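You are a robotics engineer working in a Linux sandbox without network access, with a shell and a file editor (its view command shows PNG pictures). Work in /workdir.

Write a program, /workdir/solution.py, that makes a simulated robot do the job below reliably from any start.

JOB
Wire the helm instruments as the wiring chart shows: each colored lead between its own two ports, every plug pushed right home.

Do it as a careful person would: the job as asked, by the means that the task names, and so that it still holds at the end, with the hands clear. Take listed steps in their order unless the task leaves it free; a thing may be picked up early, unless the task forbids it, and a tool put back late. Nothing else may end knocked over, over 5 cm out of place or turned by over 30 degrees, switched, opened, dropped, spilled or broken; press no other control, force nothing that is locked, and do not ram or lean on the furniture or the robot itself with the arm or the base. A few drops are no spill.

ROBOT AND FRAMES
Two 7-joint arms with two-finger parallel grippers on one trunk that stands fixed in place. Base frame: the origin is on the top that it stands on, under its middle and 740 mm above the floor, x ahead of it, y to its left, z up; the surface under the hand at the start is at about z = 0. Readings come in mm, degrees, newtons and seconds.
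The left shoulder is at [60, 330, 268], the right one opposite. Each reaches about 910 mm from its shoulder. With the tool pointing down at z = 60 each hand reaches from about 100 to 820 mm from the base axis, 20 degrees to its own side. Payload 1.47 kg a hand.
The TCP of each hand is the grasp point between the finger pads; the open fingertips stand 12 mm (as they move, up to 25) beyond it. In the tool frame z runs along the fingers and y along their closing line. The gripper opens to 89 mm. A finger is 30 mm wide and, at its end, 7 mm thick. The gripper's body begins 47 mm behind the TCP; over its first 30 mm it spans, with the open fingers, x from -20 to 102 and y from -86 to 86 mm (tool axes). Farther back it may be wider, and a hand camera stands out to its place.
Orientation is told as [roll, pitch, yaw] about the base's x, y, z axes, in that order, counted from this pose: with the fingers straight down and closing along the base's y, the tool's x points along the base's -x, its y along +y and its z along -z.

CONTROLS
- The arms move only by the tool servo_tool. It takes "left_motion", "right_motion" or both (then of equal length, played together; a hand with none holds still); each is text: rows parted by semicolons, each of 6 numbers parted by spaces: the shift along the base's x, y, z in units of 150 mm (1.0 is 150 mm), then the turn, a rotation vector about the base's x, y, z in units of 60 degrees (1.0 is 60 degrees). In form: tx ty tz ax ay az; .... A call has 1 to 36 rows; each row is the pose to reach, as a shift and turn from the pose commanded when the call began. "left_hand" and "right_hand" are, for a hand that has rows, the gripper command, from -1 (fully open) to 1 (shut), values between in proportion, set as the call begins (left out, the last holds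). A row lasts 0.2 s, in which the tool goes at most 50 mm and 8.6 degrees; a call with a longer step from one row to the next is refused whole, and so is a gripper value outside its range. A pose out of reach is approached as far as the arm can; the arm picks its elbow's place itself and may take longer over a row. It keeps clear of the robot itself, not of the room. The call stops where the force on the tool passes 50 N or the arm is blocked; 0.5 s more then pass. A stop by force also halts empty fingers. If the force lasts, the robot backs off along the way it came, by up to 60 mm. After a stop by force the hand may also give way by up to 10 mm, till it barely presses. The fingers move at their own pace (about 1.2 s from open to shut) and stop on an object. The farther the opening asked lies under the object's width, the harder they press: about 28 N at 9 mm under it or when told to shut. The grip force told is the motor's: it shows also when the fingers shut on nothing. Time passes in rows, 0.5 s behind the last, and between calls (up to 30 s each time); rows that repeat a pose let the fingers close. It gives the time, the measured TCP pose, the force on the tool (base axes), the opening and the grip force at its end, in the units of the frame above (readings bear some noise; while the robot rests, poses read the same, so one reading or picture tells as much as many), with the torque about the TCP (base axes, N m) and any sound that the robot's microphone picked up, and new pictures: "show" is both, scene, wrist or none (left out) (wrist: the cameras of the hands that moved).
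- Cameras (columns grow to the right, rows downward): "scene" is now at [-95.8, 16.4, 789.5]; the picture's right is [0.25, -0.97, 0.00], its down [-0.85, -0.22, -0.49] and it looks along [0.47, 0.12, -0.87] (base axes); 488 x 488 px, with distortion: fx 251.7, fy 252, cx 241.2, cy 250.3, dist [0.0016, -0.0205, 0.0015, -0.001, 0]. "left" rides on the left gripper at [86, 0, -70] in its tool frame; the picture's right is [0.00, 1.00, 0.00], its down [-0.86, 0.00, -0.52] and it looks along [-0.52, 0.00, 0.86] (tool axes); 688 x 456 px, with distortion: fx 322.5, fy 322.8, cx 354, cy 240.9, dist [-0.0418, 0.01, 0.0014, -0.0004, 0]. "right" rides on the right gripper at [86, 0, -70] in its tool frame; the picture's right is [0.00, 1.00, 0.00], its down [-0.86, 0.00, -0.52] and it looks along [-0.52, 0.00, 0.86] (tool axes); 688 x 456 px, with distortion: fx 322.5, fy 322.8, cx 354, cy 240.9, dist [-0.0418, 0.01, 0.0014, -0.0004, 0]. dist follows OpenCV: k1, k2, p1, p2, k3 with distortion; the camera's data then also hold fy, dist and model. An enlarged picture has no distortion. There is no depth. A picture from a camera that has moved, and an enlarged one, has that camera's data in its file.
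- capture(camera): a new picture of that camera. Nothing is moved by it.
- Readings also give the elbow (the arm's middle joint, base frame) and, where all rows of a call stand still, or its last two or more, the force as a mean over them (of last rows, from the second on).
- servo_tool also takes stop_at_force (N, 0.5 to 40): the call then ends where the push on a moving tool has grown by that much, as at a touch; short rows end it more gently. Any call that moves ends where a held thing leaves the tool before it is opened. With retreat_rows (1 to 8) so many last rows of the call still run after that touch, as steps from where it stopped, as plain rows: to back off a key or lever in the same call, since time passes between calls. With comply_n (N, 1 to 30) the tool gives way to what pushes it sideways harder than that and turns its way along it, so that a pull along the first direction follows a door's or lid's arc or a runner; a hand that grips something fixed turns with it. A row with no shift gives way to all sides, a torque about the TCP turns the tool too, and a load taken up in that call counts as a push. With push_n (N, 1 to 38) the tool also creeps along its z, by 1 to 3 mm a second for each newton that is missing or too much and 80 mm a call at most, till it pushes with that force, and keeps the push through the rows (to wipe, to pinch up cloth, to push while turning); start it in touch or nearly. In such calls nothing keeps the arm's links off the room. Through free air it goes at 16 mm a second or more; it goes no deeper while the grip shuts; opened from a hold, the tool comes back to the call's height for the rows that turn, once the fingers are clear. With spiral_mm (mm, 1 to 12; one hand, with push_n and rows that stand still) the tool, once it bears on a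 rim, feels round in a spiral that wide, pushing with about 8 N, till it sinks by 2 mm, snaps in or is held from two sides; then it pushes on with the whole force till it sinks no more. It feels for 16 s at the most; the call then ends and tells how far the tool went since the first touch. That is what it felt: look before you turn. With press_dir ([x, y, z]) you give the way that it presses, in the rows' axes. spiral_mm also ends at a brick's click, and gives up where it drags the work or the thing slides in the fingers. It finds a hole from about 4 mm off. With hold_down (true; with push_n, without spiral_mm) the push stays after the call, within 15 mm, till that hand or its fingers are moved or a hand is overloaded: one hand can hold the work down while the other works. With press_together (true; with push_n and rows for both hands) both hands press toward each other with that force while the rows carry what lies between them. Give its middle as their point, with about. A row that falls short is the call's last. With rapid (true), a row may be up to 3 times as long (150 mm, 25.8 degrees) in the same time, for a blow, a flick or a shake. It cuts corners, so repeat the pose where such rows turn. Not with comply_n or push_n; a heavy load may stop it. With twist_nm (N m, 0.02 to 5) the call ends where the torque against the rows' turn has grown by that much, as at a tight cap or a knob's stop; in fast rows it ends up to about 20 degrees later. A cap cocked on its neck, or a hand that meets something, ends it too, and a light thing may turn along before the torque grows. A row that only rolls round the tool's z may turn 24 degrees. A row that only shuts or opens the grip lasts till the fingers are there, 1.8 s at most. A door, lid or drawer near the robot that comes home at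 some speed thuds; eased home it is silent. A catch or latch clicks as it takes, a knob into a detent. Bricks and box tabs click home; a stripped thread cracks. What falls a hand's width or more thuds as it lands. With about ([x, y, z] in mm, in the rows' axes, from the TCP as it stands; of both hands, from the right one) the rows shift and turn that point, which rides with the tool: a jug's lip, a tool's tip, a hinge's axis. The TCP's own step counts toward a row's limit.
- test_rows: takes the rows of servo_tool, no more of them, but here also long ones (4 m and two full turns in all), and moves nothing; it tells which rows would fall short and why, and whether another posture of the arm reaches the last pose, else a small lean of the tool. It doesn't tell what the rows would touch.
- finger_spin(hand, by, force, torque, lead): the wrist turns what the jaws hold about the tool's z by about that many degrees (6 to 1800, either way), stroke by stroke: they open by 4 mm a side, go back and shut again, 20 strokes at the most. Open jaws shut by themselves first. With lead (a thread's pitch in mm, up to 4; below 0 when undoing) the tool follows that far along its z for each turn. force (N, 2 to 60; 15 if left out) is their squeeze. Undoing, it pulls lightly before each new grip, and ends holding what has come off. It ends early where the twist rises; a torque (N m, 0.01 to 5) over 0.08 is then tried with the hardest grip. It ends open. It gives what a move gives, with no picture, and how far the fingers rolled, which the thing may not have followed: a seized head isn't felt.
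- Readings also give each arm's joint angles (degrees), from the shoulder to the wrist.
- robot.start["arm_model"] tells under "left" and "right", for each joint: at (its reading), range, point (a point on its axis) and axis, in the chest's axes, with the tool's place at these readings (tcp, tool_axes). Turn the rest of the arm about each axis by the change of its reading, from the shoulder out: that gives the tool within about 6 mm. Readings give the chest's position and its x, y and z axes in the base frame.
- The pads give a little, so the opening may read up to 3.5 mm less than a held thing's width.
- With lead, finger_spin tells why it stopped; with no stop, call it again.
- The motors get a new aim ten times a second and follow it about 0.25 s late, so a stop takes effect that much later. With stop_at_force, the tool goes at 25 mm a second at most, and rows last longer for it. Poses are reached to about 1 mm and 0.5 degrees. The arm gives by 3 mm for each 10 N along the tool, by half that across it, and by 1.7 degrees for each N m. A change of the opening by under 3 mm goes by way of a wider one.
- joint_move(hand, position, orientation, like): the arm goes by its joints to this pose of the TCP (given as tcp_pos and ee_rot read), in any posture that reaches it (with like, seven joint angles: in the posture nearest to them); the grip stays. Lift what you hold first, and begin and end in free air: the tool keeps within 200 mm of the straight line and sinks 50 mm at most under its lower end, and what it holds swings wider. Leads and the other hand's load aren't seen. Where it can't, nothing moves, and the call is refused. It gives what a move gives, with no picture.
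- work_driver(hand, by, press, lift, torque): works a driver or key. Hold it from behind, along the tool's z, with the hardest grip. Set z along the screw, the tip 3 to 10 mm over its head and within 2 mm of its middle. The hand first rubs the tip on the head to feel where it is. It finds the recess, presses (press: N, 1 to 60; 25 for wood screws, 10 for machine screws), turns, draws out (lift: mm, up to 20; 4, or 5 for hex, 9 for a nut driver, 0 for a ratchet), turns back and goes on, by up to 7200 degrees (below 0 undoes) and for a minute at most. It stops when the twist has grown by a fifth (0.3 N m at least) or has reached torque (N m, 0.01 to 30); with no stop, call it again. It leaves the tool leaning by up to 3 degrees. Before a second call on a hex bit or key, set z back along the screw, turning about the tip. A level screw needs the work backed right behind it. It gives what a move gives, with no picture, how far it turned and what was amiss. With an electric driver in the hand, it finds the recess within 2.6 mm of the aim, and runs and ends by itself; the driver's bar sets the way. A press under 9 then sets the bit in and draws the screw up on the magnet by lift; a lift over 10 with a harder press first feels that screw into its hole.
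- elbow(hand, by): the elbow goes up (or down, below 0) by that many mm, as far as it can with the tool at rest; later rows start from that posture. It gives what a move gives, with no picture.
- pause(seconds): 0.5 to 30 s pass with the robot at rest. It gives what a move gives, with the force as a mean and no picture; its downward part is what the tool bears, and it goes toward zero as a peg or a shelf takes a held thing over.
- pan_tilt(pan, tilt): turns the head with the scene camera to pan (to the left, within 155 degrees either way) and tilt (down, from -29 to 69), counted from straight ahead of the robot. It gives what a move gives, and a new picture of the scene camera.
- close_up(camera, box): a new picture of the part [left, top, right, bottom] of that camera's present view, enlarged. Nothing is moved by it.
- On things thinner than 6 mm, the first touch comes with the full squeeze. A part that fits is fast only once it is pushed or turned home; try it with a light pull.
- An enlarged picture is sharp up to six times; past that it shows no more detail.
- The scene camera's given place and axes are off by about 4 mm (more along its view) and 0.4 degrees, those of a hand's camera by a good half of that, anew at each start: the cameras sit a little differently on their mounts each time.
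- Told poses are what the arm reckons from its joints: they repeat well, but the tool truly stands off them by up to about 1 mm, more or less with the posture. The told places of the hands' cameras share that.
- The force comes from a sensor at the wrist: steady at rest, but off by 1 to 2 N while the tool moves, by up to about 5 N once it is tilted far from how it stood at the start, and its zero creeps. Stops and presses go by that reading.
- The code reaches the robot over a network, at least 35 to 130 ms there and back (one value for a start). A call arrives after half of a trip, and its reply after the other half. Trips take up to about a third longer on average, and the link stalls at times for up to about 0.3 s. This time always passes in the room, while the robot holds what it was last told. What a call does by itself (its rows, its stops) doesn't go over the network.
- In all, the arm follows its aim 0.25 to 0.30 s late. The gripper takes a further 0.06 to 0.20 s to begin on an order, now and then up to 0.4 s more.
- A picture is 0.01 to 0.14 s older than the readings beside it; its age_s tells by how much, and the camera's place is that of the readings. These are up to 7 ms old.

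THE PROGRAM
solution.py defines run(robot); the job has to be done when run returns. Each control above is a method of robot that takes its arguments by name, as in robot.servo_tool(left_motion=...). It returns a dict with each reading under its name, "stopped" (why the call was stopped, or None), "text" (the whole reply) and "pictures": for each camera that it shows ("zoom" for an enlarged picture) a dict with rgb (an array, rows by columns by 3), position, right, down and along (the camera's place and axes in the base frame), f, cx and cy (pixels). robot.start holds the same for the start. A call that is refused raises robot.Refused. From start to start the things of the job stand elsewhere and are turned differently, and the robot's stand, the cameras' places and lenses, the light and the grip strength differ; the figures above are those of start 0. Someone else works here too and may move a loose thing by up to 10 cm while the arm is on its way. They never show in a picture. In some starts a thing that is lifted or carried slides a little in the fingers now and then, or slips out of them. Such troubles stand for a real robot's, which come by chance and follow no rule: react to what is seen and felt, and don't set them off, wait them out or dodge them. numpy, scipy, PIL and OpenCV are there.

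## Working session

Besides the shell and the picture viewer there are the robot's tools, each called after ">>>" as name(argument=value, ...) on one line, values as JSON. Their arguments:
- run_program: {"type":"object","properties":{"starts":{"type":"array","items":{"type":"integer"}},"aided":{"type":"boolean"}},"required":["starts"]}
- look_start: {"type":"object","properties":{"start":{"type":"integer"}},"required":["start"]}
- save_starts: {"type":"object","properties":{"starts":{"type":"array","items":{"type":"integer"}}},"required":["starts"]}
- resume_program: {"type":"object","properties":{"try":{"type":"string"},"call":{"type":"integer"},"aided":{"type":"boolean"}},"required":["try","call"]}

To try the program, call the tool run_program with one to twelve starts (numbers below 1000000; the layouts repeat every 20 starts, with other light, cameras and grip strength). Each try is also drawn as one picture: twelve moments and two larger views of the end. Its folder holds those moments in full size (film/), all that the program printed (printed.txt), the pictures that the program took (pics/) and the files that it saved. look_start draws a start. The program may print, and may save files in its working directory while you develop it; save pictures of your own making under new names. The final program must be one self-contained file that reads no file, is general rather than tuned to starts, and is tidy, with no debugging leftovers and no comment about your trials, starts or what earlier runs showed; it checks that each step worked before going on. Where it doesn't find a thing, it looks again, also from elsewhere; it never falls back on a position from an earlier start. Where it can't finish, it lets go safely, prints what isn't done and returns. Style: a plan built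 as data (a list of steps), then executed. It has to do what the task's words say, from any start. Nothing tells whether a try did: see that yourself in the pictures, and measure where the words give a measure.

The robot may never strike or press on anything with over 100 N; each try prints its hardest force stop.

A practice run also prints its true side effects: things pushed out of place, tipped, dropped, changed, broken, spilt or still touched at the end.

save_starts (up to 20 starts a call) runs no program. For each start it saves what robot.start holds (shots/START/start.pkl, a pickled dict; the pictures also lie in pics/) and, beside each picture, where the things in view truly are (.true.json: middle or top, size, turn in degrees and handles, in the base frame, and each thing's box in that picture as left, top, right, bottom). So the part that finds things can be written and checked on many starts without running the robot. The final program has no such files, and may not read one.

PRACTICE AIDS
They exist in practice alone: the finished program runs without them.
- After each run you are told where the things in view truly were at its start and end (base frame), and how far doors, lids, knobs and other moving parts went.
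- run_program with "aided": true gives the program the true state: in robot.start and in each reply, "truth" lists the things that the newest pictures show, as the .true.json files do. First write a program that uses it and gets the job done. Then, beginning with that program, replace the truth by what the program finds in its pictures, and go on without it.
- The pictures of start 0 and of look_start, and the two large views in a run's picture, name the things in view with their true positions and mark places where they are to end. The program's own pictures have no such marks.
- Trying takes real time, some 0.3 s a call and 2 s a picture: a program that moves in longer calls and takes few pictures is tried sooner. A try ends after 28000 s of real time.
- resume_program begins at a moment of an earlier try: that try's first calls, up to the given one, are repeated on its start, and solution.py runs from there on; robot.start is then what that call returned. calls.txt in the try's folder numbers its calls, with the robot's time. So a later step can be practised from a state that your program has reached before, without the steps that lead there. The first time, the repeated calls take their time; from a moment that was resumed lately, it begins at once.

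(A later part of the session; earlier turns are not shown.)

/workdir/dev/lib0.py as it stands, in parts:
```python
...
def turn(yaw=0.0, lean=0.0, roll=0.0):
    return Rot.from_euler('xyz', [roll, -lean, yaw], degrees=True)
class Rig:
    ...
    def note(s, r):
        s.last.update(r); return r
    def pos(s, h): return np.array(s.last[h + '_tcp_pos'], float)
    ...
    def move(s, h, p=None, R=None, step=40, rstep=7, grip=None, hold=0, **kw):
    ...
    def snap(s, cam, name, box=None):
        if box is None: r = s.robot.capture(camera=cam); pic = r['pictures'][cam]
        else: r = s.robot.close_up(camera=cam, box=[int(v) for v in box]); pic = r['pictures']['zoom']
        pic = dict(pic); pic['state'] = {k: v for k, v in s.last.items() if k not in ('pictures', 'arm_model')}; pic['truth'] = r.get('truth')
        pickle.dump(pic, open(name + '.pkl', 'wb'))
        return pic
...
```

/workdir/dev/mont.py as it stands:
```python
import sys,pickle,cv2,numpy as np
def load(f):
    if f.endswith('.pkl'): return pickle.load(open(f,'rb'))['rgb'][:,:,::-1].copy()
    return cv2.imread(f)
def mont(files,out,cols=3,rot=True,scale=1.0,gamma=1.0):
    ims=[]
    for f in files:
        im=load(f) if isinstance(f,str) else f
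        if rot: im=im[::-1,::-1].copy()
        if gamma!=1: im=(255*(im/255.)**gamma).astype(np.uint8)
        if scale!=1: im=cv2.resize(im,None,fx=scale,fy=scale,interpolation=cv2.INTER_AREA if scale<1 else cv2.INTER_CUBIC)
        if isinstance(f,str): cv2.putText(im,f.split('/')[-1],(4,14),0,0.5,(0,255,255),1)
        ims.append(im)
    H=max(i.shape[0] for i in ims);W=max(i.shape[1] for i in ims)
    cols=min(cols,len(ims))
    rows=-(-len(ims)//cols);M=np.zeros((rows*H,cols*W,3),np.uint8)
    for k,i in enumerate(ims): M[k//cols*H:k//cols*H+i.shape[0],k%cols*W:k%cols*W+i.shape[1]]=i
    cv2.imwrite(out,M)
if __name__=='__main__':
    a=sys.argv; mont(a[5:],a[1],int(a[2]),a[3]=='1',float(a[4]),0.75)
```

```bash
cd /workdir; d=runs/005_start0; grep '^move' $d/printed.txt | sed -n '3,14p;31,44p' | cut -c1-190; python3 dev/mont.py tmp/m.png 4 1 0.7 $d/right0_[cd].pkl $d/right0_[cd]z.pkl $d/right12_[cd].pkl $d/right12_[cd]z.pkl $d/left0_d*.pkl $d/left12_d*.pkl $d/left_f*.pkl $d/right_fa.pkl
```

```text
move right [ 380. -170.   36.] -> [379.1, -170.2, 36.3] [-0.1, 0.2, 0.0] F [0.0, -0.1, 0.1] T [0.01, -0.01, 0.0] gap 15.5 0.0 stop None t 7.1
move right [ 380. -170.   15.] -> [380.3, -169.9, 25.4] [-0.1, 0.1, 0.0] F [-0.1, -0.3, 0.5] T [0.03, -0.01, 0.0] gap 15.5 0.0 stop stopped in row 14 (right hand): the force on the tool chan
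move right [ 380. -170.   50.] -> [379.5, -170.1, 50.3] [0.0, -0.4, 0.0] F [0.0, 0.0, 0.3] T [-0.01, 0.0, -0.01] gap 15.5 0.1 stop None t 11.3
move right [ 380. -170.   36.] -> [379.9, -169.5, 35.7] [-0.1, 0.2, 0.0] F [0.1, 0.0, 0.1] T [-0.01, 0.02, -0.01] gap 39.7 0.1 stop None t 13.2
move right [ 380. -170.   15.] -> [380.5, -170.2, 24.3] [-0.1, 0.2, 0.0] F [-0.6, 0.0, 0.9] T [-0.02, -0.03, 0.01] gap 39.7 0.0 stop stopped in row 14 (right hand): the force on the tool cha
move right [ 380. -170.   50.] -> [380.0, -169.3, 50.2] [-0.1, 0.1, 0.1] F [0.2, -0.2, 0.3] T [0.03, 0.02, -0.01] gap 39.7 0.1 stop None t 17.4
move right [ 380. -170.   36.] -> [380.5, -170.4, 35.6] [0.3, -11.8, -0.1] F [0.1, 0.1, 0.1] T [-0.03, 0.0, -0.01] gap 15.5 0.1 stop None t 19.5
move right [ 380. -170.   15.] -> [379.8, -170.1, 27.9] [0.2, -11.8, -0.1] F [-0.1, -0.2, 0.4] T [0.02, -0.01, 0.01] gap 15.5 0.1 stop stopped in row 10 (right hand): the force on the tool c
move right [ 380. -170.   50.] -> [379.8, -169.9, 49.4] [0.3, -11.8, -0.1] F [-0.1, -0.3, 0.1] T [0.03, -0.02, 0.01] gap 15.5 0.0 stop None t 23.0
move right [ 380. -170.   36.] -> [379.6, -169.7, 36.9] [-0.2, -12.0, 0.0] F [-0.2, 0.0, 0.2] T [-0.02, -0.03, -0.01] gap 39.7 0.0 stop None t 24.8
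move right [ 380. -170.   15.] -> [380.3, -170.6, 26.7] [-0.2, -12.0, 0.0] F [-0.2, -0.3, 0.9] T [0.03, -0.01, -0.01] gap 39.7 0.0 stop stopped in row 12 (right hand): the force on the tool 
move right [ 380. -170.   50.] -> [379.9, -169.7, 49.7] [-0.1, -12.3, 0.0] F [0.0, 0.0, 0.0] T [-0.01, -0.01, -0.01] gap 39.7 0.1 stop None t 28.6
move right [400.  -64.6  26.5] -> [399.6, -64.3, 27.2] [-0.1, 0.0, -6.0] F [0.0, -0.2, 0.4] T [0.03, 0.0, 0.01] gap 39.7 0.0 stop None t 62.2
move right [400.  -64.6  26.5] -> [399.9, -65.4, 26.1] [-0.1, 0.0, -6.0] F [-0.1, -0.3, 0.3] T [0.04, -0.03, 0.0] gap 16.0 27.2 stop None t 64.3
move right [400.  -64.6  60.5] -> [400.6, -63.9, 61.2] [0.1, -0.3, 0.0] F [-0.2, -0.2, -0.2] T [0.02, -0.03, 0.0] gap 16.0 27.7 stop None t 66.2
move right [400.  -64.6  26.5] -> [400.1, -64.7, 26.0] [0.3, 0.1, -6.0] F [0.0, -0.1, 0.6] T [0.03, -0.03, 0.01] gap 16.0 28.2 stop None t 68.1
move right [400.  -64.6  26.5] -> [400.0, -64.6, 25.9] [-0.2, -0.1, -5.9] F [-0.2, -0.3, 0.2] T [0.04, -0.04, 0.01] gap 40.3 0.0 stop None t 69.9
move right [400.  -64.6  66.5] -> [399.0, -64.7, 67.0] [-0.1, -0.1, -5.9] F [-0.2, -0.2, 0.0] T [0.02, -0.04, 0.0] gap 40.3 0.1 stop None t 70.9
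move right [395.2 -64.1  69.1] -> [396.3, -64.5, 69.0] [0.2, -11.6, -6.2] F [-0.4, -0.2, 0.3] T [0.02, -0.06, 0.0] gap 40.3 0.0 stop None t 72.6
move right [395.2 -64.1  29.1] -> [394.3, -63.7, 29.5] [-0.2, -12.2, -6.1] F [-0.4, -0.3, 0.4] T [0.04, -0.06, 0.01] gap 40.3 0.1 stop None t 74.3
move right [395.2 -64.1  29.1] -> [395.5, -64.7, 28.4] [0.3, -12.0, -5.7] F [-0.3, -0.1, 0.2] T [0.02, -0.05, 0.01] gap 16.0 27.2 stop None t 76.6
move right [395.2 -64.1  63.1] -> [395.4, -63.9, 63.7] [-0.1, -11.8, -0.4] F [-0.2, -0.2, 0.0] T [0.02, -0.03, 0.0] gap 16.0 28.3 stop None t 78.4
move right [395.2 -64.1  29.1] -> [395.3, -63.9, 29.4] [-0.1, -12.1, -5.7] F [-0.4, -0.3, -0.1] T [0.04, -0.05, 0.02] gap 16.0 28.1 stop None t 80.3
move right [395.2 -64.1  29.1] -> [395.3, -63.9, 29.3] [-0.1, -12.1, -5.7] F [-0.3, -0.3, 0.1] T [0.04, -0.04, 0.02] gap 39.7 0.1 stop None t 82.2
move right [395.2 -64.1  69.1] -> [394.0, -64.1, 68.7] [0.4, -11.9, -6.3] F [-0.2, -0.2, 0.0] T [0.02, -0.03, 0.0] gap 39.7 0.0 stop None t 83.0
move right [ 300. -250.  250.] -> [300.3, -250.0, 249.2] [0.0, -0.2, -0.1] F [-0.4, -0.2, 0.4] T [0.02, -0.06, 0.01] gap 39.7 0.0 stop None t 85.0
```

View /workdir/tmp/m.png

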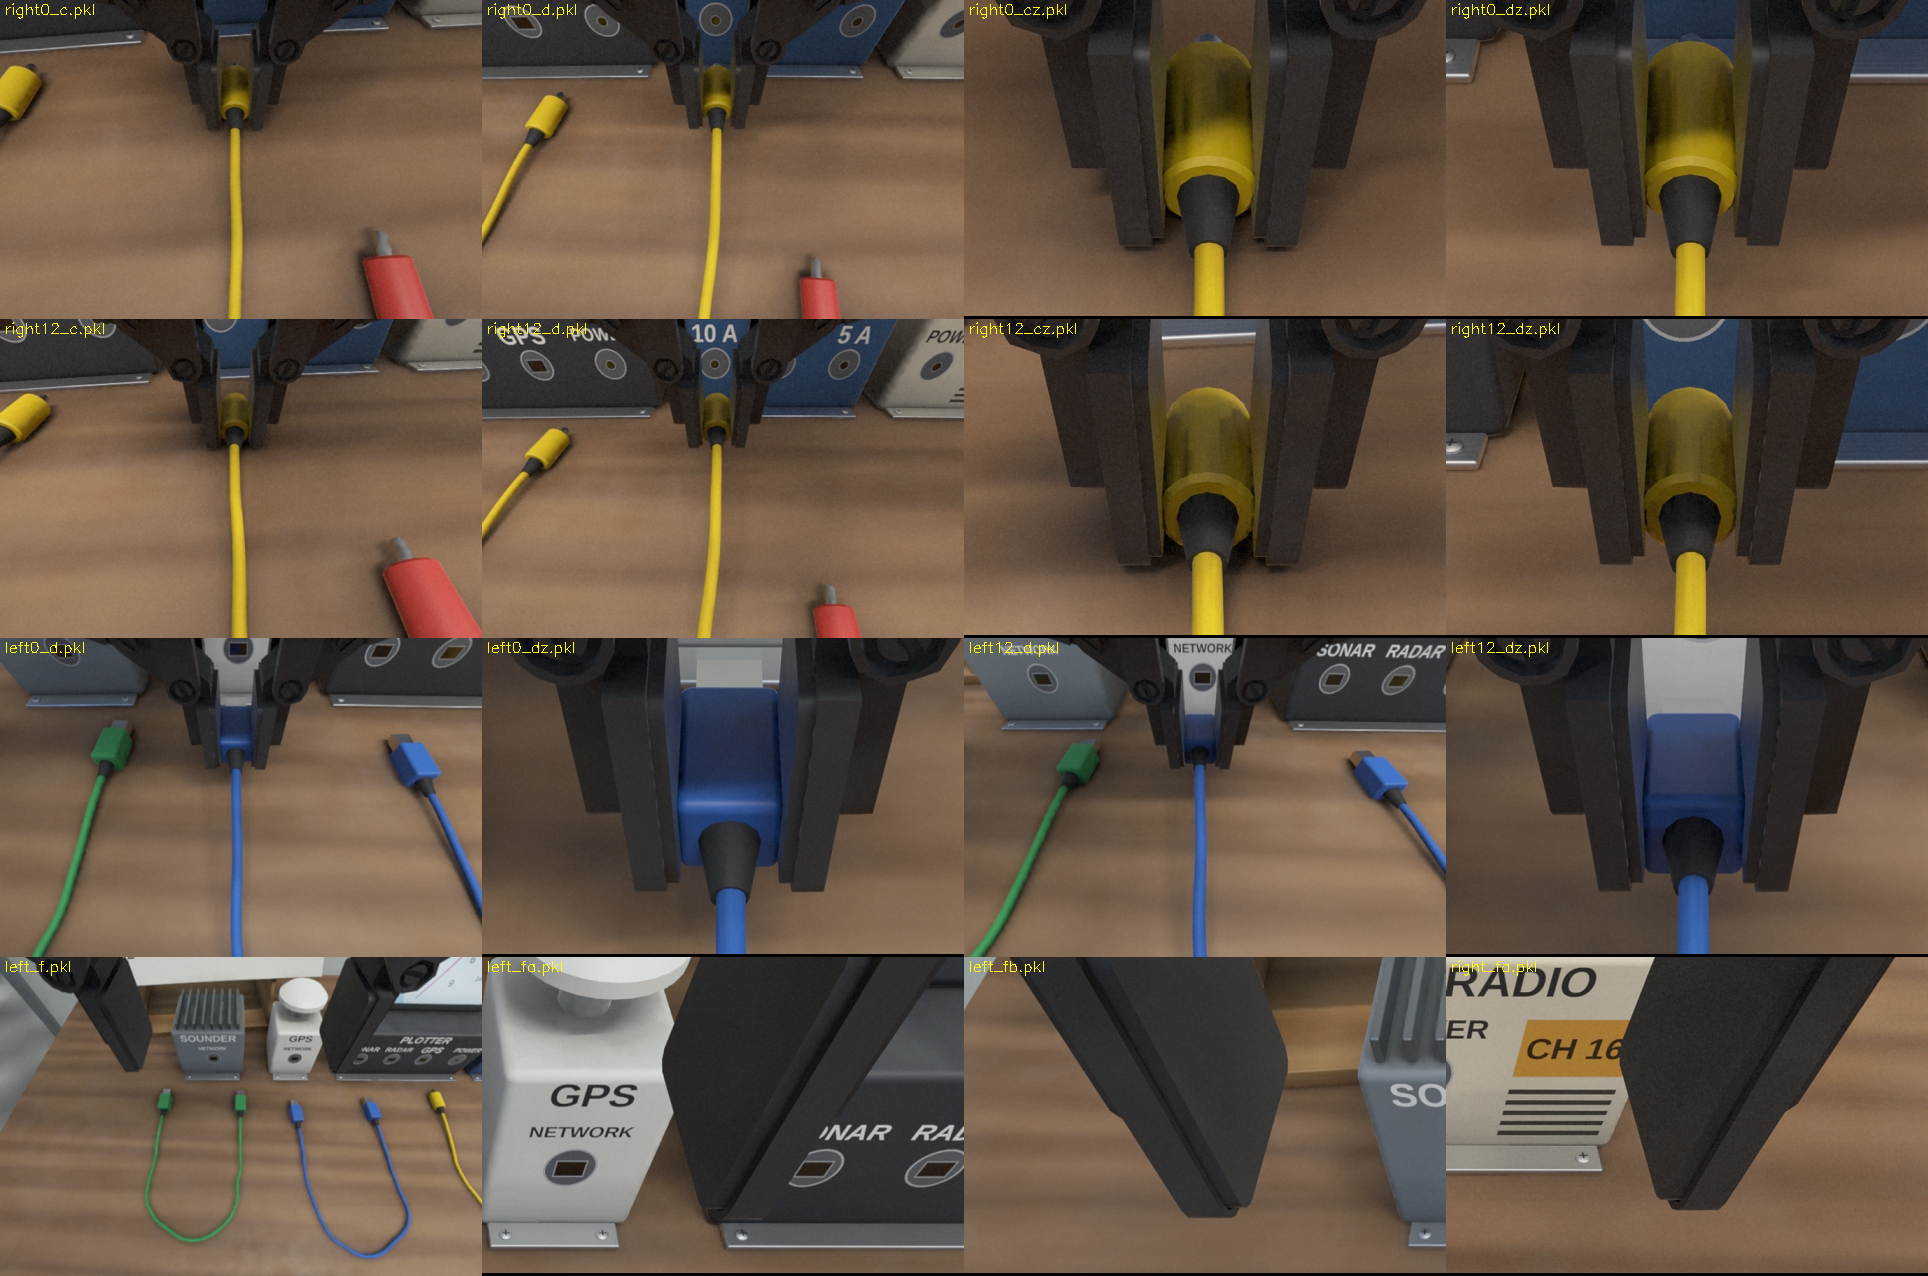

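```bash
cd /workdir; cat dev/lib0.py > solution.py; cat >> solution.py <<'EOF'
def gapcmd(mm): return float(np.clip(1 - 2 * mm / 88.8, -1, 1))
def run(robot):
    g = Rig(robot)
    g.move('left', [300, 400, 250], turn(0))
    g.move('right', [300, -200, 200], turn(0))
    lean = 10
    for h, c, yaw, port, tip, name in (('right', [404, -65], -6, [480, -63, 41.5], 24, 'yellow plug'), ('left', [391, 302], 2, [480, 434, 41.5], 28, 'blue plug')):
        R = turn(yaw, lean)
        d = np.array([np.cos(np.radians(yaw)), np.sin(np.radians(yaw)), 0])
        s, k = np.sin(np.radians(lean)), np.cos(np.radians(lean))
        off = np.array([14 - 3 - 15 * k - 25 * s, 0, 25 * k + 15 * s + 2 - 8])
        p = np.r_[c, 8 + off[2]] + d * off[0]
        g.move(h, p + [0, 0, 40], R, grip=gapcmd(40), hold=3)
        g.move(h, p, R, step=10, hold=1)
        g.move(h, p, R, hold=1)
        g.move(h, None, None, grip=1, hold=6)
        off = turn(-yaw).apply(g.pos(h) - np.r_[c, 8])
        g.move(h, p + [0, 0, 34], turn(0, lean), step=10, hold=1)
        R = turn(0, lean)
        base = np.array(port) - [tip, 0, 0] + off
        g.move(h, base - [50, 0, 0], R, step=20)
        g.snap(h, h + '_far', [354 - 105, 280, 354 + 105, 420])
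        for o in [(4, 0), (3, 0), (2, 0), (1, 0), (-4, 0), (-3, 0), (-2, 0), (-1, 0), (0, 4), (0, 3), (0, 2), (0, 1), (0, -4), (0, -3), (0, -2), (0, -1), (0, 0)]:
            q = base + [-5, o[0], o[1]]
            for i in range(3): g.move(h, q, R, step=10)
            q = g.pos(h)
            r = g.move(h, q + [10, 0, 0], None, step=1, stop_at_force=4)
            print('PROBE', h, o, 'from', np.round(q - base, 1), 'to', np.round(g.pos(h) - base, 1), r[h + '_contact_force'], r['stopped'], [l for l in r['text'].split('\n') if 'sound' in l or 'hear' in l])
            if o != (0, 0): g.move(h, g.pos(h) - [8, 0, 0], None, step=3)
        g.snap(h, h + '_in0', [354 - 105, 240, 354 + 105, 380])
        for i in range(14):
            r = g.move(h, g.pos(h) + [1, 0, 0], None, hold=2)
            print('PUSH', np.round(g.pos(h) - base, 1), r[h + '_contact_force'], r[h + '_ft_torque'], r[h+'_ee_rot'], r['stopped'], [l for l in r['text'].split('\n') if not l.startswith(('left', 'right', 't:', 'chest', 'head'))], [k for k in r if k not in robot.start])
            if r[h + '_contact_force'][0] < -25: break
        pic = g.snap(h, h + '_in1', [354 - 105, 240, 354 + 105, 380])
        print('TRUTH', [t for t in g.snap(h, h + '_in2')['truth'] if t['name'] == name])
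        g.move(h, g.pos(h) - [2, 0, 0], None, grip=gapcmd(36), hold=5)
        g.move(h, g.pos(h) + [-40, 0, 40], None)
        print('TRUTH', [t for t in g.snap(h, h + '_out')['truth'] if t['name'] == name])
        g.move(h, [300, 400 if h == 'left' else -250, 250], turn(0))
EOF
```

```text
(no output)
```

>>> run_program(starts=[0], aided=true)

```text
start 0: the program ran to its end; ended at 279 s after 226 calls; force stops 0; side effects: none; picture: runs/006_start0/film.png
truly, at the start (base frame, mm): blue lead middle [275.0, 235.0, 3.0]; blue plug middle [393.0, 302.0, 8.0], turned -88.0 degrees; blue plug middle [399.0, 178.0, 8.0], turned -88.0 degrees; green lead middle [292.0, 455.0, 3.0]; green plug middle [415.0, 514.0, 8.0], turned -91.0 degrees; green plug middle [412.0, 390.0, 8.0], turned -91.0 degrees; red lead middle [178.0, -161.0, 3.0]; red plug middle [303.0, -111.0, 8.0], turned -95.0 degrees; red plug middle [291.0, -234.0, 8.0], turned -95.0 degrees; yellow lead middle [292.0, 10.0, 3.0]; yellow plug middle [418.0, 58.0, 8.0], turned -96.0 degrees; yellow plug middle [404.0, -65.0, 8.0], turned -96.0 degrees
truly, at the end (base frame, mm): blue lead middle [331.0, 340.0, 13.0]; blue plug middle [467.0, 435.0, 43.0], turned -90.0 degrees; blue plug middle [400.0, 180.0, 8.0], turned -130.0 degrees; green lead middle [292.0, 455.0, 3.0]; green plug middle [415.0, 514.0, 8.0], turned -91.0 degrees; green plug middle [412.0, 390.0, 8.0], turned -91.0 degrees; red lead middle [178.0, -161.0, 3.0]; red plug middle [303.0, -111.0, 8.0], turned -95.0 degrees; red plug middle [291.0, -234.0, 8.0], turned -95.0 degrees; yellow lead middle [326.0, -14.0, 13.0]; yellow plug middle [419.0, 59.0, 8.0], turned -91.0 degrees; yellow plug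 middle [465.0, -63.0, 42.0], turned -90.0 degrees; wiring chart middle [681.0, 469.0, 186.0], turned -85.0 degrees
, -0.03, -0.01] gap 16.8 28.2 stop None t 269.2
PUSH [8.3 0.3 1.2] [-9.2, -0.6, 8.6] [0.01, -0.03, -0.01] [0.0, -9.8, -0.1] None [] ['left_mean force', 'right_mean force', "left joints allow a turn about the tool's z of"]
move left [453.6 435.2  63.9] -> [453.0, 434.9, 64.0] [0.0, -9.8, 0.0] F [-10.7, 0.6, 9.3] T [0.0, -0.03, 0.02] gap 16.8 27.9 stop None t 270.4
PUSH [8.7 0.  1.3] [-10.7, 0.6, 9.3] [0.0, -0.03, 0.02] [0.0, -9.8, 0.0] None [] ['left_mean force', 'right_mean force', "left joints allow a turn about the tool's z of"]
move left [454.  434.9  64. ] -> [455.3, 434.9, 63.9] [0.0, -9.8, 0.0] F [-8.7, -0.2, 8.1] T [0.01, -0.03, 0.01] gap 16.8 28.3 stop None t 271.7
PUSH [11.   0.   1.2] [-8.7, -0.2, 8.1] [0.01, -0.03, 0.01] [0.0, -9.8, 0.0] None [] ['left_mean force', 'right_mean force', "left joints allow a turn about the tool's z of"]
move left [456.3 434.9  63.9] -> [455.9, 435.2, 63.9] [0.0, -9.7, -0.1] F [-8.7, -1.1, 6.5] T [0.02, 0.02, -0.02] gap 16.8 27.7 stop None t 272.9
PUSH [11.6  0.3  1.2] [-8.7, -1.1, 6.5] [0.02, 0.02, -0.02] [0.0, -9.7, -0.1] None ['heard: snap'] ['left_mean force', 'right_mean force', "left joints allow a turn about the tool's z of", 'heard']
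move left [456.9 435.2  63.9] -> [456.8, 434.9, 64.0] [0.1, -9.6, 0.0] F [-8.6, 0.1, 6.4] T [0.04, 0.05, 0.01] gap 16.8 27.6 stop None t 274.2
PUSH [12.5  0.   1.3] [-8.6, 0.1, 6.4] [0.04, 0.05, 0.01] [0.1, -9.6, 0.0] None [] ['left_mean force', 'right_mean force', "left joints allow a turn about the tool's z of"]
TRUTH [{'name': 'blue plug', 'centre': [466.0, 435.0, 43.0], 'size': [17.0, 16.0, 52.0], 'yaw': -90.0, 'tilt': 88, 'foot_top_z': [34.0, 52.0]}, {'name': 'blue plug', 'centre': [400.0, 180.0, 8.0], 'size': [17.0, 16.0, 52.0], 'yaw': -130.0, 'tilt': 90, 'foot_top_z': [0.0, 16.0]}]
move left [454.8 434.9  64. ] -> [457.0, 434.9, 62.4] [0.1, -9.6, 0.0] F [0.5, 0.0, 0.0] T [0.01, 0.07, 0.0] gap 35.9 0.0 stop None t 276.2
move left [417.  434.9 102.4] -> [416.6, 435.6, 102.4] [0.1, -9.7, 0.0] F [0.4, -0.3, -0.2] T [0.04, 0.05, 0.01] gap 35.9 0.0 stop None t 277.4
TRUTH [{'name': 'blue plug', 'centre': [467.0, 435.0, 43.0], 'size': [17.0, 16.0, 52.0], 'yaw': -90.0, 'tilt': 88, 'foot_top_z': [34.0, 52.0]}, {'name': 'blue plug', 'centre': [400.0, 180.0, 8.0], 'size': [17.0, 16.0, 52.0], 'yaw': -130.0, 'tilt': 90, 'foot_top_z': [0.0, 16.0]}]
move left [300. 400. 250.] -> [299.3, 399.4, 250.1] [0.0, -0.5, 0.1] F [0.3, 0.1, 0.0] T [-0.01, 0.06, 0.0] gap 35.9 0.0 stop None t 279.1
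```

```bash
cd /workdir; d=$(ls -d runs/* | tail -1); grep -v '^move' $d/printed.txt | cut -c1-260;  grep '^move' $d/printed.txt | sed -n '9,22p' | cut -c1-130
```

```text
PROBE right (4, 0) from [-5.   3.4  0.1] to [-0.5  3.5 -0.2] [-1.2, 0.2, -0.2] stopped in row 8 (right hand): the force on the tool changed by as much as was asked; the commanded pose now lies on the row's line, as far along as the tool got []
PROBE right (3, 0) from [-6.1  2.8 -0.6] to [-0.4  2.8 -1.2] [-1.2, 0.1, 0.0] stopped in row 9 (right hand): the force on the tool changed by as much as was asked; the commanded pose now lies on the row's line, as far along as the tool got []
PROBE right (2, 0) from [-4.8  1.1  0.7] to [0.5 0.3 0.1] [-0.2, -2.5, 0.5] stopped in row 7 (right hand): the force on the tool changed by as much as was asked; the commanded pose now lies on the row's line, as far along as the tool got []
PROBE right (1, 0) from [-5.2  1.2  0. ] to [-0.5  0.2 -0.3] [0.0, -2.0, 0.8] stopped in row 6 (right hand): the force on the tool changed by as much as was asked; the commanded pose now lies on the row's line, as far along as the tool got []
PROBE right (-4, 0) from [-4.5 -4.2 -0.3] to [-0.2 -2.9 -0.2] [-1.2, 0.5, -0.3] stopped in row 8 (right hand): the force on the tool changed by as much as was asked; the commanded pose now lies on the row's line, as far along as the tool got []
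PROBE right (-3, 0) from [-5.  -3.   0.4] to [ 1.  -0.9 -0.1] [0.5, 2.3, -1.0] stopped in row 10 (right hand): the force on the tool changed by as much as was asked; the commanded pose now lies on the row's line, as far along as the tool got []
PROBE right (-2, 0) from [-4.1 -1.6  1. ] to [ 1.8 -0.6  0. ] [0.6, 2.3, -0.7] stopped in row 10 (right hand): the force on the tool changed by as much as was asked; the commanded pose now lies on the row's line, as far along as the tool got []
PROBE right (-1, 0) from [-5.5 -1.1 -0.6] to [ 1.8 -0.7  0. ] [-0.3, 0.7, 0.2] stopped in row 10 (right hand): the force on the tool changed by as much as was asked; the commanded pose now lies on the row's line, as far along as the tool got []
PROBE right (0, 4) from [-4.6 -1.   4.3] to [-0.5 -0.8  3.2] [-1.2, -0.3, -0.5] stopped in row 9 (right hand): the force on the tool changed by as much as was asked; the commanded pose now lies on the row's line, as far along as the tool got []
PROBE right (0, 3) from [-5.3  0.6  3. ] to [ 1.8 -0.2  1. ] [-0.4, 0.2, -2.1] stopped in row 10 (right hand): the force on the tool changed by as much as was asked; the commanded pose now lies on the row's line, as far along as the tool got []
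PROBE right (0, 2) from [-4.7 -0.4  2.1] to [2.2 0.  1.8] [-0.7, -0.1, -0.4] stopped in row 10 (right hand): the force on the tool changed by as much as was asked; the commanded pose now lies on the row's line, as far along as the tool got []
PROBE right (0, 1) from [-4.9  0.6  0.7] to [-0.3 -0.1  1.3] [-0.2, -0.4, 0.6] stopped in row 7 (right hand): the force on the tool changed by as much as was asked; the commanded pose now lies on the row's line, as far along as the tool got []
PROBE right (0, -4) from [-5.2 -0.2 -4.2] to [-0.5 -0.1 -4.2] [-1.2, -0.3, -0.3] stopped in row 8 (right hand): the force on the tool changed by as much as was asked; the commanded pose now lies on the row's line, as far along as the tool got []
PROBE right (0, -3) from [-5.3 -0.1 -3.3] to [-0.6 -0.5 -3.4] [-1.2, -0.1, 0.2] stopped in row 9 (right hand): the force on the tool changed by as much as was asked; the commanded pose now lies on the row's line, as far along as the tool got []
PROBE right (0, -2) from [-5.   0.1 -2.2] to [-0.5  0.7 -2.1] [-1.1, -0.3, 0.5] stopped in row 7 (right hand): the force on the tool changed by as much as was asked; the commanded pose now lies on the row's line, as far along as the tool got []
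PROBE right (0, -1) from [-5.1  0.1 -0.7] to [ 0.2  0.5 -0.9] [-1.0, -0.2, 1.0] stopped in row 8 (right hand): the force on the tool changed by as much as was asked; the commanded pose now lies on the row's line, as far along as the tool got []
PROBE right (0, 0) from [-4.7 -0.3  0.3] to [-0.  -0.2  0.7] [-0.3, -0.3, 0.4] stopped in row 7 (right hand): the force on the tool changed by as much as was asked; the commanded pose now lies on the row's line, as far along as the tool got []
PUSH [ 0.2 -0.2  0.5] [-2.5, -1.5, 2.9] [0.03, -0.11, -0.02] [0.1, -9.7, -0.1] None [] ['left_mean force', 'right_mean force', "right joints allow a turn about the tool's z of"]
PUSH [ 0.9 -0.4  0.7] [-2.6, 0.9, 0.8] [0.09, -0.06, 0.06] [0.2, -9.6, 0.0] None [] ['left_mean force', 'right_mean force', "right joints allow a turn about the tool's z of"]
PUSH [ 1.4 -0.4  0.6] [-3.6, 0.6, 2.8] [0.07, -0.06, 0.05] [0.2, -9.6, 0.0] None [] ['left_mean force', 'right_mean force', "right joints allow a turn about the tool's z of"]
PUSH [ 2.3 -0.2  0.6] [-5.6, 0.1, 3.8] [0.03, -0.05, 0.03] [0.2, -9.6, 0.0] None [] ['left_mean force', 'right_mean force', "right joints allow a turn about the tool's z of"]
PUSH [ 2.4 -0.2  0.6] [-6.4, -0.1, 4.3] [0.03, -0.03, 0.02] [0.1, -9.5, 0.0] None [] ['left_mean force', 'right_mean force', "right joints allow a turn about the tool's z of"]
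PUSH [ 3.3 -0.5  0.8] [-6.9, -0.6, 4.5] [0.04, -0.03, 0.01] [0.1, -9.5, 0.0] None [] ['left_mean force', 'right_mean force', "right joints allow a turn about the tool's z of"]
PUSH [ 3.7 -0.5  0.8] [-8.2, -0.9, 5.1] [0.03, -0.01, -0.01] [0.1, -9.4, 0.0] None [] ['left_mean force', 'right_mean force', "right joints allow a turn about the tool's z of"]
PUSH [ 4.4 -0.2  0.6] [-10.1, -1.6, 6.0] [0.01, -0.02, -0.02] [0.0, -9.4, 0.0] None [] ['left_mean force', 'right_mean force', "right joints allow a turn about the tool's z of"]
PUSH [ 4.6 -0.2  0.6] [-10.7, -1.8, 6.4] [0.02, 0.0, -0.03] [0.0, -9.3, 0.0] None [] ['left_mean force', 'right_mean force', "right joints allow a turn about the tool's z of"]
PUSH [ 5.4 -0.3  0.6] [-12.2, -2.6, 7.3] [0.02, 0.02, -0.05] [-0.1, -9.3, 0.0] None [] ['left_mean force', 'right_mean force', "right joints allow a turn about the tool's z of"]
PUSH [ 7.1 -0.5  0.6] [-9.3, -0.7, 5.7] [0.06, 0.01, 0.01] [0.1, -9.4, 0.1] None [] ['left_mean force', 'right_mean force', "right joints allow a turn about the tool's z of"]
PUSH [ 8.  -0.4  0.6] [-9.2, -1.2, 6.1] [0.01, 0.0, -0.02] [0.0, -9.4, 0.0] None ['heard: snap'] ['left_mean force', 'right_mean force', "right joints allow a turn about the tool's z of", 'heard']
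PUSH [ 8.8 -0.3  0.6] [-9.2, -1.6, 6.1] [0.05, 0.01, -0.01] [0.0, -9.4, 0.0] None [] ['left_mean force', 'right_mean force', "right joints allow a turn about the tool's z of"]
PUSH [ 9.  -0.3  0.6] [-9.3, -1.2, 4.9] [0.04, 0.05, -0.01] [0.0, -9.2, 0.0] None [] ['left_mean force', 'right_mean force', "right joints allow a turn about the tool's z of"]
TRUTH [{'name': 'yellow plug', 'centre': [419.0, 59.0, 8.0], 'size': [16.0, 16.0, 48.0], 'yaw': -91.0, 'tilt': 90, 'foot_top_z': [-1.0, 17.0]}, {'name': 'yellow plug', 'centre': [465.0, -63.0, 42.0], 'size': [16.0, 16.0, 48.0], 'yaw': -90.0, 'tilt': 89, 'foot_
TRUTH [{'name': 'yellow plug', 'centre': [419.0, 59.0, 8.0], 'size': [16.0, 16.0, 48.0], 'yaw': -91.0, 'tilt': 90, 'foot_top_z': [-1.0, 17.0]}, {'name': 'yellow plug', 'centre': [465.0, -63.0, 42.0], 'size': [16.0, 16.0, 48.0], 'yaw': -90.0, 'tilt': 89, 'foot_
PROBE left (4, 0) from [-4.8  3.9 -0.2] to [-0.1  3.8 -1.3] [-0.5, 0.1, -0.2] stopped in row 8 (left hand): the force on the tool changed by as much as was asked; the commanded pose now lies on the row's line, as far along as the tool got []
PROBE left (3, 0) from [-5.1  3.  -0.1] to [-0.4  2.8 -0.8] [-0.8, -0.2, 0.0] stopped in row 8 (left hand): the force on the tool changed by as much as was asked; the commanded pose now lies on the row's line, as far along as the tool got []
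PROBE left (2, 0) from [-4.8  1.8  0.4] to [-0.1  1.9 -0.3] [-0.7, 0.1, -0.2] stopped in row 8 (left hand): the force on the tool changed by as much as was asked; the commanded pose now lies on the row's line, as far along as the tool got []
PROBE left (1, 0) from [-5.4  1.8 -0.3] to [-0.3  2.  -1. ] [-0.5, 0.2, -0.2] stopped in row 9 (left hand): the force on the tool changed by as much as was asked; the commanded pose now lies on the row's line, as far along as the tool got []
PROBE left (-4, 0) from [-5.4 -4.1  1.4] to [-0.3 -3.8  0.1] [-0.4, -0.1, 0.0] stopped in row 8 (left hand): the force on the tool changed by as much as was asked; the commanded pose now lies on the row's line, as far along as the tool got []
PROBE left (-3, 0) from [-4.8 -3.1  0.4] to [-0.4 -3.   0.2] [-0.4, 0.0, 0.0] stopped in row 9 (left hand): the force on the tool changed by as much as was asked; the commanded pose now lies on the row's line, as far along as the tool got []
PROBE left (-2, 0) from [-4.9 -2.9  0.5] to [-0.2 -2.7 -0.2] [-0.8, -0.2, -0.1] stopped in row 9 (left hand): the force on the tool changed by as much as was asked; the commanded pose now lies on the row's line, as far along as the tool got []
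PROBE left (-1, 0) from [-4.6 -0.2  0.1] to [ 3.7 -0.4  0.6] [-0.4, 0.2, -0.1] stopped in row 10 (left hand): the force on the tool changed by as much as was asked; the commanded pose now lies on the row's line, as far along as the tool got []
PROBE left (0, 4) from [-4.1 -0.4  3.6] to [ 1.3 -0.6  2.6] [-0.3, 0.5, -2.1] stopped in row 9 (left hand): the force on the tool changed by as much as was asked; the commanded pose now lies on the row's line, as far along as the tool got []
PROBE left (0, 3) from [-4.1  0.4  3.9] to [4.  0.1 2.5] [-3.5, 0.2, -0.9] None []
PROBE left (0, 2) from [-4.6  0.3  2.2] to [ 1.8 -0.1  2. ] [0.3, 0.0, 0.1] stopped in row 8 (left hand): the force on the tool changed by as much as was asked; the commanded pose now lies on the row's line, as far along as the tool got []
PROBE left (0, 1) from [-5.2  0.3  1. ] to [1.9 0.4 1.6] [0.6, -0.4, 1.5] stopped in row 8 (left hand): the force on the tool changed by as much as was asked; the commanded pose now lies on the row's line, as far along as the tool got []
PROBE left (0, -4) from [-5.4 -0.6 -4.9] to [-0.2 -0.3 -4.8] [-0.7, -0.1, 0.1] stopped in row 9 (left hand): the force on the tool changed by as much as was asked; the commanded pose now lies on the row's line, as far along as the tool got []
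PROBE left (0, -3) from [-4.5  0.3 -2.9] to [-0.4 -0.4 -3.9] [-0.4, 0.2, -0.1] stopped in row 8 (left hand): the force on the tool changed by as much as was asked; the commanded pose now lies on the row's line, as far along as the tool got []
PROBE left (0, -2) from [-4.9  0.6 -1.8] to [-0.1  0.6 -2.8] [-0.9, 0.2, -0.2] stopped in row 9 (left hand): the force on the tool changed by as much as was asked; the commanded pose now lies on the row's line, as far along as the tool got []
PROBE left (0, -1) from [-5.1  0.5 -0.4] to [1.5 0.  0.2] [0.0, 0.2, 0.8] stopped in row 9 (left hand): the force on the tool changed by as much as was asked; the commanded pose now lies on the row's line, as far along as the tool got []
PROBE left (0, 0) from [-4.9  0.   0.1] to [ 1.1  0.3 -0.5] [-0.1, 0.0, 0.6] stopped in row 9 (left hand): the force on the tool changed by as much as was asked; the commanded pose now lies on the row's line, as far along as the tool got []
PUSH [ 1.2  0.3 -0.5] [-2.5, -0.2, 1.5] [-0.01, 0.06, 0.0] [0.0, -9.9, 0.0] None [] ['left_mean force', 'right_mean force', "left joints allow a turn about the tool's z of"]
PUSH [ 1.5  0.4 -0.2] [-5.1, -0.4, 3.1] [-0.02, 0.09, -0.01] [0.0, -9.8, 0.0] None [] ['left_mean force', 'right_mean force', "left joints allow a turn about the tool's z of"]
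PUSH [1.5 0.  0.2] [-5.9, 0.4, 3.5] [0.04, 0.09, 0.03] [0.1, -9.8, 0.1] None [] ['left_mean force', 'right_mean force', "left joints allow a turn about the tool's z of"]
PUSH [2.  0.  0.6] [-10.4, 0.3, 7.5] [0.01, 0.05, 0.01] [0.0, -9.6, 0.1] None [] ['left_mean force', 'right_mean force', "left joints allow a turn about the tool's z of"]
PUSH [5.9 0.2 1.3] [-2.9, -0.7, 4.9] [-0.01, -0.06, -0.03] [0.0, -10.0, -0.1] None [] ['left_mean force', 'right_mean force', "left joints allow a turn about the tool's z of"]
PUSH [6.  0.2 1.4] [-4.5, 0.0, 4.6] [0.01, 0.03, 0.0] [0.0, -9.8, 0.0] None [] ['left_mean force', 'right_mean force', "left joints allow a turn about the tool's z of"]
PUSH [7.2 0.1 1.3] [-6.1, -0.1, 7.1] [0.0, -0.03, -0.01] [0.0, -9.9, -0.1] None [] ['left_mean force', 'right_mean force', "left joints allow a turn about the tool's z of"]
PUSH [7.5 0.1 1.4] [-7.0, -0.1, 5.7] [0.01, 0.01, 0.0] [0.0, -9.8, 0.0] None [] ['left_mean force', 'right_mean force', "left joints allow a turn about the tool's z of"]
PUSH [7.5 0.1 1.4] [-6.9, -0.2, 5.6] [0.02, 0.02, 0.0] [0.0, -9.8, 0.0] None [] ['left_mean force', 'right_mean force', "left joints allow a turn about the tool's z of"]
PUSH [8.3 0.3 1.2] [-9.2, -0.6, 8.6] [0.01, -0.03, -0.01] [0.0, -9.8, -0.1] None [] ['left_mean force', 'right_mean force', "left joints allow a turn about the tool's z of"]
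PUSH [8.7 0.  1.3] [-10.7, 0.6, 9.3] [0.0, -0.03, 0.02] [0.0, -9.8, 0.0] None [] ['left_mean force', 'right_mean force', "left joints allow a turn about the tool's z of"]
PUSH [11.   0.   1.2] [-8.7, -0.2, 8.1] [0.01, -0.03, 0.01] [0.0, -9.8, 0.0] None [] ['left_mean force', 'right_mean force', "left joints allow a turn about the tool's z of"]
PUSH [11.6  0.3  1.2] [-8.7, -1.1, 6.5] [0.02, 0.02, -0.02] [0.0, -9.7, -0.1] None ['heard: snap'] ['left_mean force', 'right_mean force', "left joints allow a turn about the tool's z of", 'heard']
PUSH [12.5  0.   1.3] [-8.6, 0.1, 6.4] [0.04, 0.05, 0.01] [0.1, -9.6, 0.0] None [] ['left_mean force', 'right_mean force', "left joints allow a turn about the tool's z of"]
TRUTH [{'name': 'blue plug', 'centre': [466.0, 435.0, 43.0], 'size': [17.0, 16.0, 52.0], 'yaw': -90.0, 'tilt': 88, 'foot_top_z': [34.0, 52.0]}, {'name': 'blue plug', 'centre': [400.0, 180.0, 8.0], 'size': [17.0, 16.0, 52.0], 'yaw': -130.0, 'tilt': 90, 'foot_to
TRUTH [{'name': 'blue plug', 'centre': [467.0, 435.0, 43.0], 'size': [17.0, 16.0, 52.0], 'yaw': -90.0, 'tilt': 88, 'foot_top_z': [34.0, 52.0]}, {'name': 'blue plug', 'centre': [400.0, 180.0, 8.0], 'size': [17.0, 16.0, 52.0], 'yaw': -130.0, 'tilt': 90, 'foot_to
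move right [443.  -58.9  63. ] -> [443.3, -58.1, 62.3] [0.0, -9.9, -0.1] F [-0.2, 0.1, -0.2] T [-0.02, -0.04, 0.0] gap 16.0 28.0 s
move right [443.  -58.9  63. ] -> [442.8, -58.4, 63.5] [0.0, -10.0, 0.4] F [-0.2, -0.1, 0.0] T [0.0, -0.02, 0.01] gap 16.0 28.1 st
move right [443.  -58.9  63. ] -> [443.0, -59.5, 63.1] [-0.1, -10.0, -0.1] F [0.1, 0.2, -0.2] T [-0.04, 0.01, 0.0] gap 16.0 27.7 s
move right [453.  -59.5  63.1] -> [447.5, -59.4, 62.8] [0.0, -9.9, -0.1] F [-1.2, 0.2, -0.2] T [-0.01, -0.02, 0.0] gap 16.0 28.2 s
move right [439.5 -59.4  62.8] -> [439.7, -59.3, 62.9] [-0.1, -10.0, -0.1] F [-0.1, -0.2, 0.0] T [0.02, -0.02, 0.0] gap 16.0 28.2 
move right [443.  -59.9  63. ] -> [443.6, -60.6, 62.6] [0.0, -10.0, -0.1] F [-0.2, -0.2, 0.1] T [0.01, -0.03, 0.0] gap 16.0 27.8 s
move right [443.  -59.9  63. ] -> [442.9, -59.5, 63.7] [0.0, -10.0, -0.1] F [-0.1, -0.2, -0.2] T [0.01, -0.02, 0.0] gap 16.0 28.1 
move right [443.  -59.9  63. ] -> [441.9, -60.1, 62.4] [0.4, -9.8, 0.4] F [-0.3, -0.1, 0.0] T [0.01, -0.04, 0.0] gap 16.0 28.1 sto
move right [451.9 -60.1  62.4] -> [447.6, -60.1, 61.8] [0.4, -9.8, 0.3] F [-1.2, 0.1, 0.0] T [-0.03, 0.0, 0.0] gap 16.0 28.1 stop 
move right [439.6 -60.1  61.8] -> [439.5, -60.1, 62.8] [0.4, -9.9, 0.4] F [-0.1, -0.2, 0.0] T [0.01, -0.01, -0.01] gap 16.0 27.7 s
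move right [443.  -60.9  63. ] -> [442.9, -60.5, 62.6] [0.0, -10.0, -0.1] F [-0.2, 0.0, -0.1] T [-0.01, -0.03, 0.0] gap 16.0 27.9 
move right [443.  -60.9  63. ] -> [442.8, -60.7, 62.8] [0.0, -10.0, -0.1] F [-0.1, -0.1, -0.1] T [0.0, -0.02, 0.0] gap 16.0 28.3 s
move right [443.  -60.9  63. ] -> [443.2, -61.8, 63.7] [0.0, -10.0, -0.1] F [-0.1, 0.0, -0.1] T [0.0, -0.02, 0.0] gap 16.0 28.4 st
move right [453.2 -61.8  63.7] -> [448.5, -62.6, 63.1] [-0.3, -9.9, -0.4] F [-0.2, -2.5, 0.5] T [-0.06, -0.03, -0.09] gap 16.0 27.
```

```bash
cd /workdir; cat dev/lib0.py > solution.py; cat >> solution.py <<'EOF'
def gapcmd(mm): return float(np.clip(1 - 2 * mm / 88.8, -1, 1))
def txt(rows): return '; '.join(' '.join('%.5f' % v for v in r) for r in rows)
def extra(r): return [l for l in r['text'].split('\n') if not l.startswith(('left_', 'right_', 't:', 'chest', 'head', 'left joints', 'right joints'))]
def run(robot):
    g = Rig(robot)
    g.move('left', [300, 200, 300], turn(0))
    g.move('right', [300, -200, 300], turn(0))
    print(g.last['left_joint angles'], g.last['right_joint angles'], g.last['left_elbow'], g.last['right_elbow'])
    for c in ('scene', 'left', 'right'): g.snap(c, 'ready_' + c)
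    for d in [0, 0, 0.1, -0.1, 0.3, -0.3, 1, -1, 3, -3, 10, -10, 0]:
        r = g.note(robot.servo_tool(right_motion=txt([[d / 150, 0, 0, 0, 0, 0]])))
        print('NOISE', d, r['right_tcp_pos'], r['right_ee_rot'])
    t0 = time.time()
    first = True
    for xy in ([380, 500], [380, 330], [380, 150], [380, -100], [250, 150], [460, -400]):
        for sgn in (1, -1):
            d = (np.r_[xy, 60] - g.pos('left')) / 150
            rows = [np.r_[d, 0, 0, sgn * a / 60] for a in range(0, 360, 10)]
            r = robot.test_rows(left_motion=txt(rows))
            print('TEST', xy, sgn, r['text'][:500], list(r) if first else ''); first = False
    print(time.time() - t0)
    lean = 0
    for h, c, yaw, port, tip, name, mode in (('right', [404, -65], -6, [480, -63.3, 42], 24, 'yellow plug', dict()), ('right', [303, -111], -5, [480, 19.5, 42], 24, 'red plug', dict(comply_n=2)),
             ('left', [410, 390], -1, [480, 299.5, 42], 28, 'green plug', dict(spiral_mm=3))):
        R = turn(yaw, lean)
        d = np.array([np.cos(np.radians(yaw)), np.sin(np.radians(yaw)), 0])
        p = np.r_[c, 28.5] + d * -6
        g.move(h, p + [0, 0, 60], R, grip=gapcmd(36), hold=3)
        g.move(h, p, R, step=10, hold=1)
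        g.move(h, None, None, grip=1)
        off = turn(-yaw).apply(g.pos(h) - np.r_[c, 8]); off[1] = 0
        g.move(h, p + [0, 0, 64], turn(0, lean), step=10, hold=1)
        R = turn(0, lean)
        base = np.array(port) - [tip, 0, 0] + off
        g.move(h, base - [55, 0, -15], R, step=20)
        g.snap(h, name[0] + '_far', [354 - 135, 260, 354 + 135, 440])
        g.move(h, base - [4, 0, 0], R, step=20)
        r = g.move(h, None, None, hold=7, push_n=22, press_dir=[1, 0, 0], **mode)
        print('PUSH', mode, np.round(g.pos(h) - base, 1), r[h + '_contact_force'], extra(r))
        r = g.move(h, None, None, hold=7, push_n=30, press_dir=[1, 0, 0], **mode)
        print('PUSH', mode, np.round(g.pos(h) - base, 1), r[h + '_contact_force'], extra(r))
        pic = g.snap(h, name[0] + '_in1', [354 - 105, 240, 354 + 105, 380])
        print('TRUTH', [(t['centre'], t['tilt']) for t in g.snap(h, name[0] + '_in2')['truth'] if t['name'] == name])
        g.move(h, None, None, grip=gapcmd(32))
        g.move(h, g.pos(h) + [-10, 0, 50], None)
        print('TRUTH', [(t['centre'], t['tilt']) for t in g.snap(h, name[0] + '_out')['truth'] if t['name'] == name])
        g.move(h, [300, 200 if h == 'left' else -200, 300], turn(0))
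        print(g.last[h + '_joint angles'])
    for c in ('scene', 'left', 'right'): g.snap(c, 'end_' + c)
EOF
```

```text
(no output)
```

>>> run_program(starts=[0], aided=true)

```text
start 0: the program ran to its end; ended at 94 s after 78 calls; force stops 0; side effects: none; picture: runs/007_start0/film.png
truly, at the start (base frame, mm): blue lead middle [275.0, 235.0, 3.0]; blue plug middle [393.0, 302.0, 8.0], turned -88.0 degrees; blue plug middle [399.0, 178.0, 8.0], turned -88.0 degrees; green lead middle [292.0, 455.0, 3.0]; green plug middle [415.0, 514.0, 8.0], turned -91.0 degrees; green plug middle [412.0, 390.0, 8.0], turned -91.0 degrees; red lead middle [178.0, -161.0, 3.0]; red plug middle [303.0, -111.0, 8.0], turned -95.0 degrees; red plug middle [291.0, -234.0, 8.0], turned -95.0 degrees; yellow lead middle [292.0, 10.0, 3.0]; yellow plug middle [418.0, 58.0, 8.0], turned -96.0 degrees; yellow plug middle [404.0, -65.0, 8.0], turned -96.0 degrees
truly, at the end (base frame, mm): blue lead middle [275.0, 235.0, 3.0]; blue plug middle [393.0, 302.0, 8.0], turned -88.0 degrees; blue plug middle [399.0, 178.0, 8.0], turned -88.0 degrees; green lead middle [330.0, 383.0, 13.0]; green plug middle [416.0, 512.0, 8.0], turned -67.0 degrees; green plug middle [467.0, 300.0, 43.0], turned -91.0 degrees; red lead middle [299.0, -54.0, 15.0]; red plug middle [465.0, 20.0, 42.0], turned -89.0 degrees; red plug middle [295.0, -235.0, 8.0], turned -155.0 degrees; yellow lead middle [326.0, -9.0, 12.0]; yellow plug middle [418.0, 58.0, 8.0], turned -96.0 degrees; yellow plug middle [465.0, -63.0, 42.0], turned -90.0 degrees
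.9, 81.2, -159.7]
move left [404.  390.1  88.5] -> [404.1, 389.5, 88.9] [0.1, 0.1, -1.1] F [0.1, 0.2, -0.1] T [-0.03, 0.01, 0.0] gap 35.7 0.1 stop None t 61.8
move left [404.  390.1  28.5] -> [403.9, 390.8, 28.5] [0.1, 0.1, -1.1] F [0.1, 0.1, 0.1] T [-0.01, 0.03, -0.01] gap 35.7 0.1 stop None t 64.0
move left [403.9 390.8  28.5] -> [403.7, 390.7, 28.5] [0.1, 0.1, -1.1] F [0.0, 0.1, 0.0] T [0.0, 0.01, 0.0] gap 16.8 27.6 stop None t 65.5
move left [404.  390.1  92.5] -> [404.5, 390.1, 92.7] [0.1, -0.2, 0.4] F [0.2, 0.0, -0.1] T [0.01, 0.03, -0.01] gap 16.8 27.7 stop None t 67.8
move left [390.7 299.5  77.5] -> [390.2, 299.6, 77.3] [-0.3, -0.2, -0.1] F [0.0, 0.7, -0.2] T [-0.08, 0.0, -0.01] gap 16.8 27.9 stop None t 69.4
move left [441.7 299.5  62.5] -> [442.5, 298.9, 62.5] [0.1, 0.1, -0.1] F [0.2, -0.2, -0.2] T [0.02, 0.02, 0.0] gap 16.8 28.3 stop None t 70.7
move left [442.5 298.9  62.5] -> [459.3, 299.8, 63.3] [0.6, 2.2, -0.4] F [-1.8, 0.4, 0.6] T [0.02, -0.05, 0.01] gap 16.8 28.1 stop stopped in row 8 (left hand): it sank and bears again, or is held from two sides; the commanded pose is now the measured one t 76.0
PUSH {'spiral_mm': 3} [13.6  0.3  0.8] [-1.8, 0.4, 0.6] ['the left tool went since the first touch: [6.5, 0.0, 0.8]', 'heard: snap', 'stopped in row 8 (left hand): it sank and bears again, or is held from two sides; the commanded pose is now the measured one']
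move left [459.3 299.8  63.3] -> [460.3, 300.3, 64.1] [0.1, 4.6, -0.8] F [-1.9, 0.0, -0.6] T [0.02, -0.09, 0.02] gap 16.8 28.3 stop stopped in row 8 (left hand): it sank and bears again, or is held from two sides; the commanded pose is now the measured one t 89.0
PUSH {'spiral_mm': 3} [14.6  0.8  1.6] [-1.9, 0.0, -0.6] ['the left tool went since the first touch: [0.9, 0.3, 0.4]', 'stopped in row 8 (left hand): it sank and bears again, or is held from two sides; the commanded pose is now the measured one']
TRUTH [([416.0, 512.0, 8.0], 90), ([467.0, 300.0, 43.0], 87)]
move left [460.3 300.3  64.1] -> [459.9, 300.2, 64.4] [0.0, 4.8, -0.8] F [0.1, 0.0, 0.1] T [-0.01, 0.03, 0.0] gap 31.9 0.1 stop None t 90.5
move left [449.9 300.2 114.4] -> [450.1, 300.2, 114.0] [0.0, 4.7, -0.7] F [0.1, 0.3, -0.1] T [-0.03, 0.03, 0.0] gap 31.9 0.0 stop None t 91.8
TRUTH [([416.0, 512.0, 8.0], 90), ([467.0, 300.0, 43.0], 88)]
move left [300. 200. 300.] -> [300.5, 199.8, 300.3] [0.2, -0.3, -0.2] F [0.2, -0.1, -0.2] T [0.01, 0.04, 0.0] gap 31.9 0.0 stop None t 93.9
[68.7, -48.1, -27.0, 139.1, -20.2, 85.9, -128.9]
```

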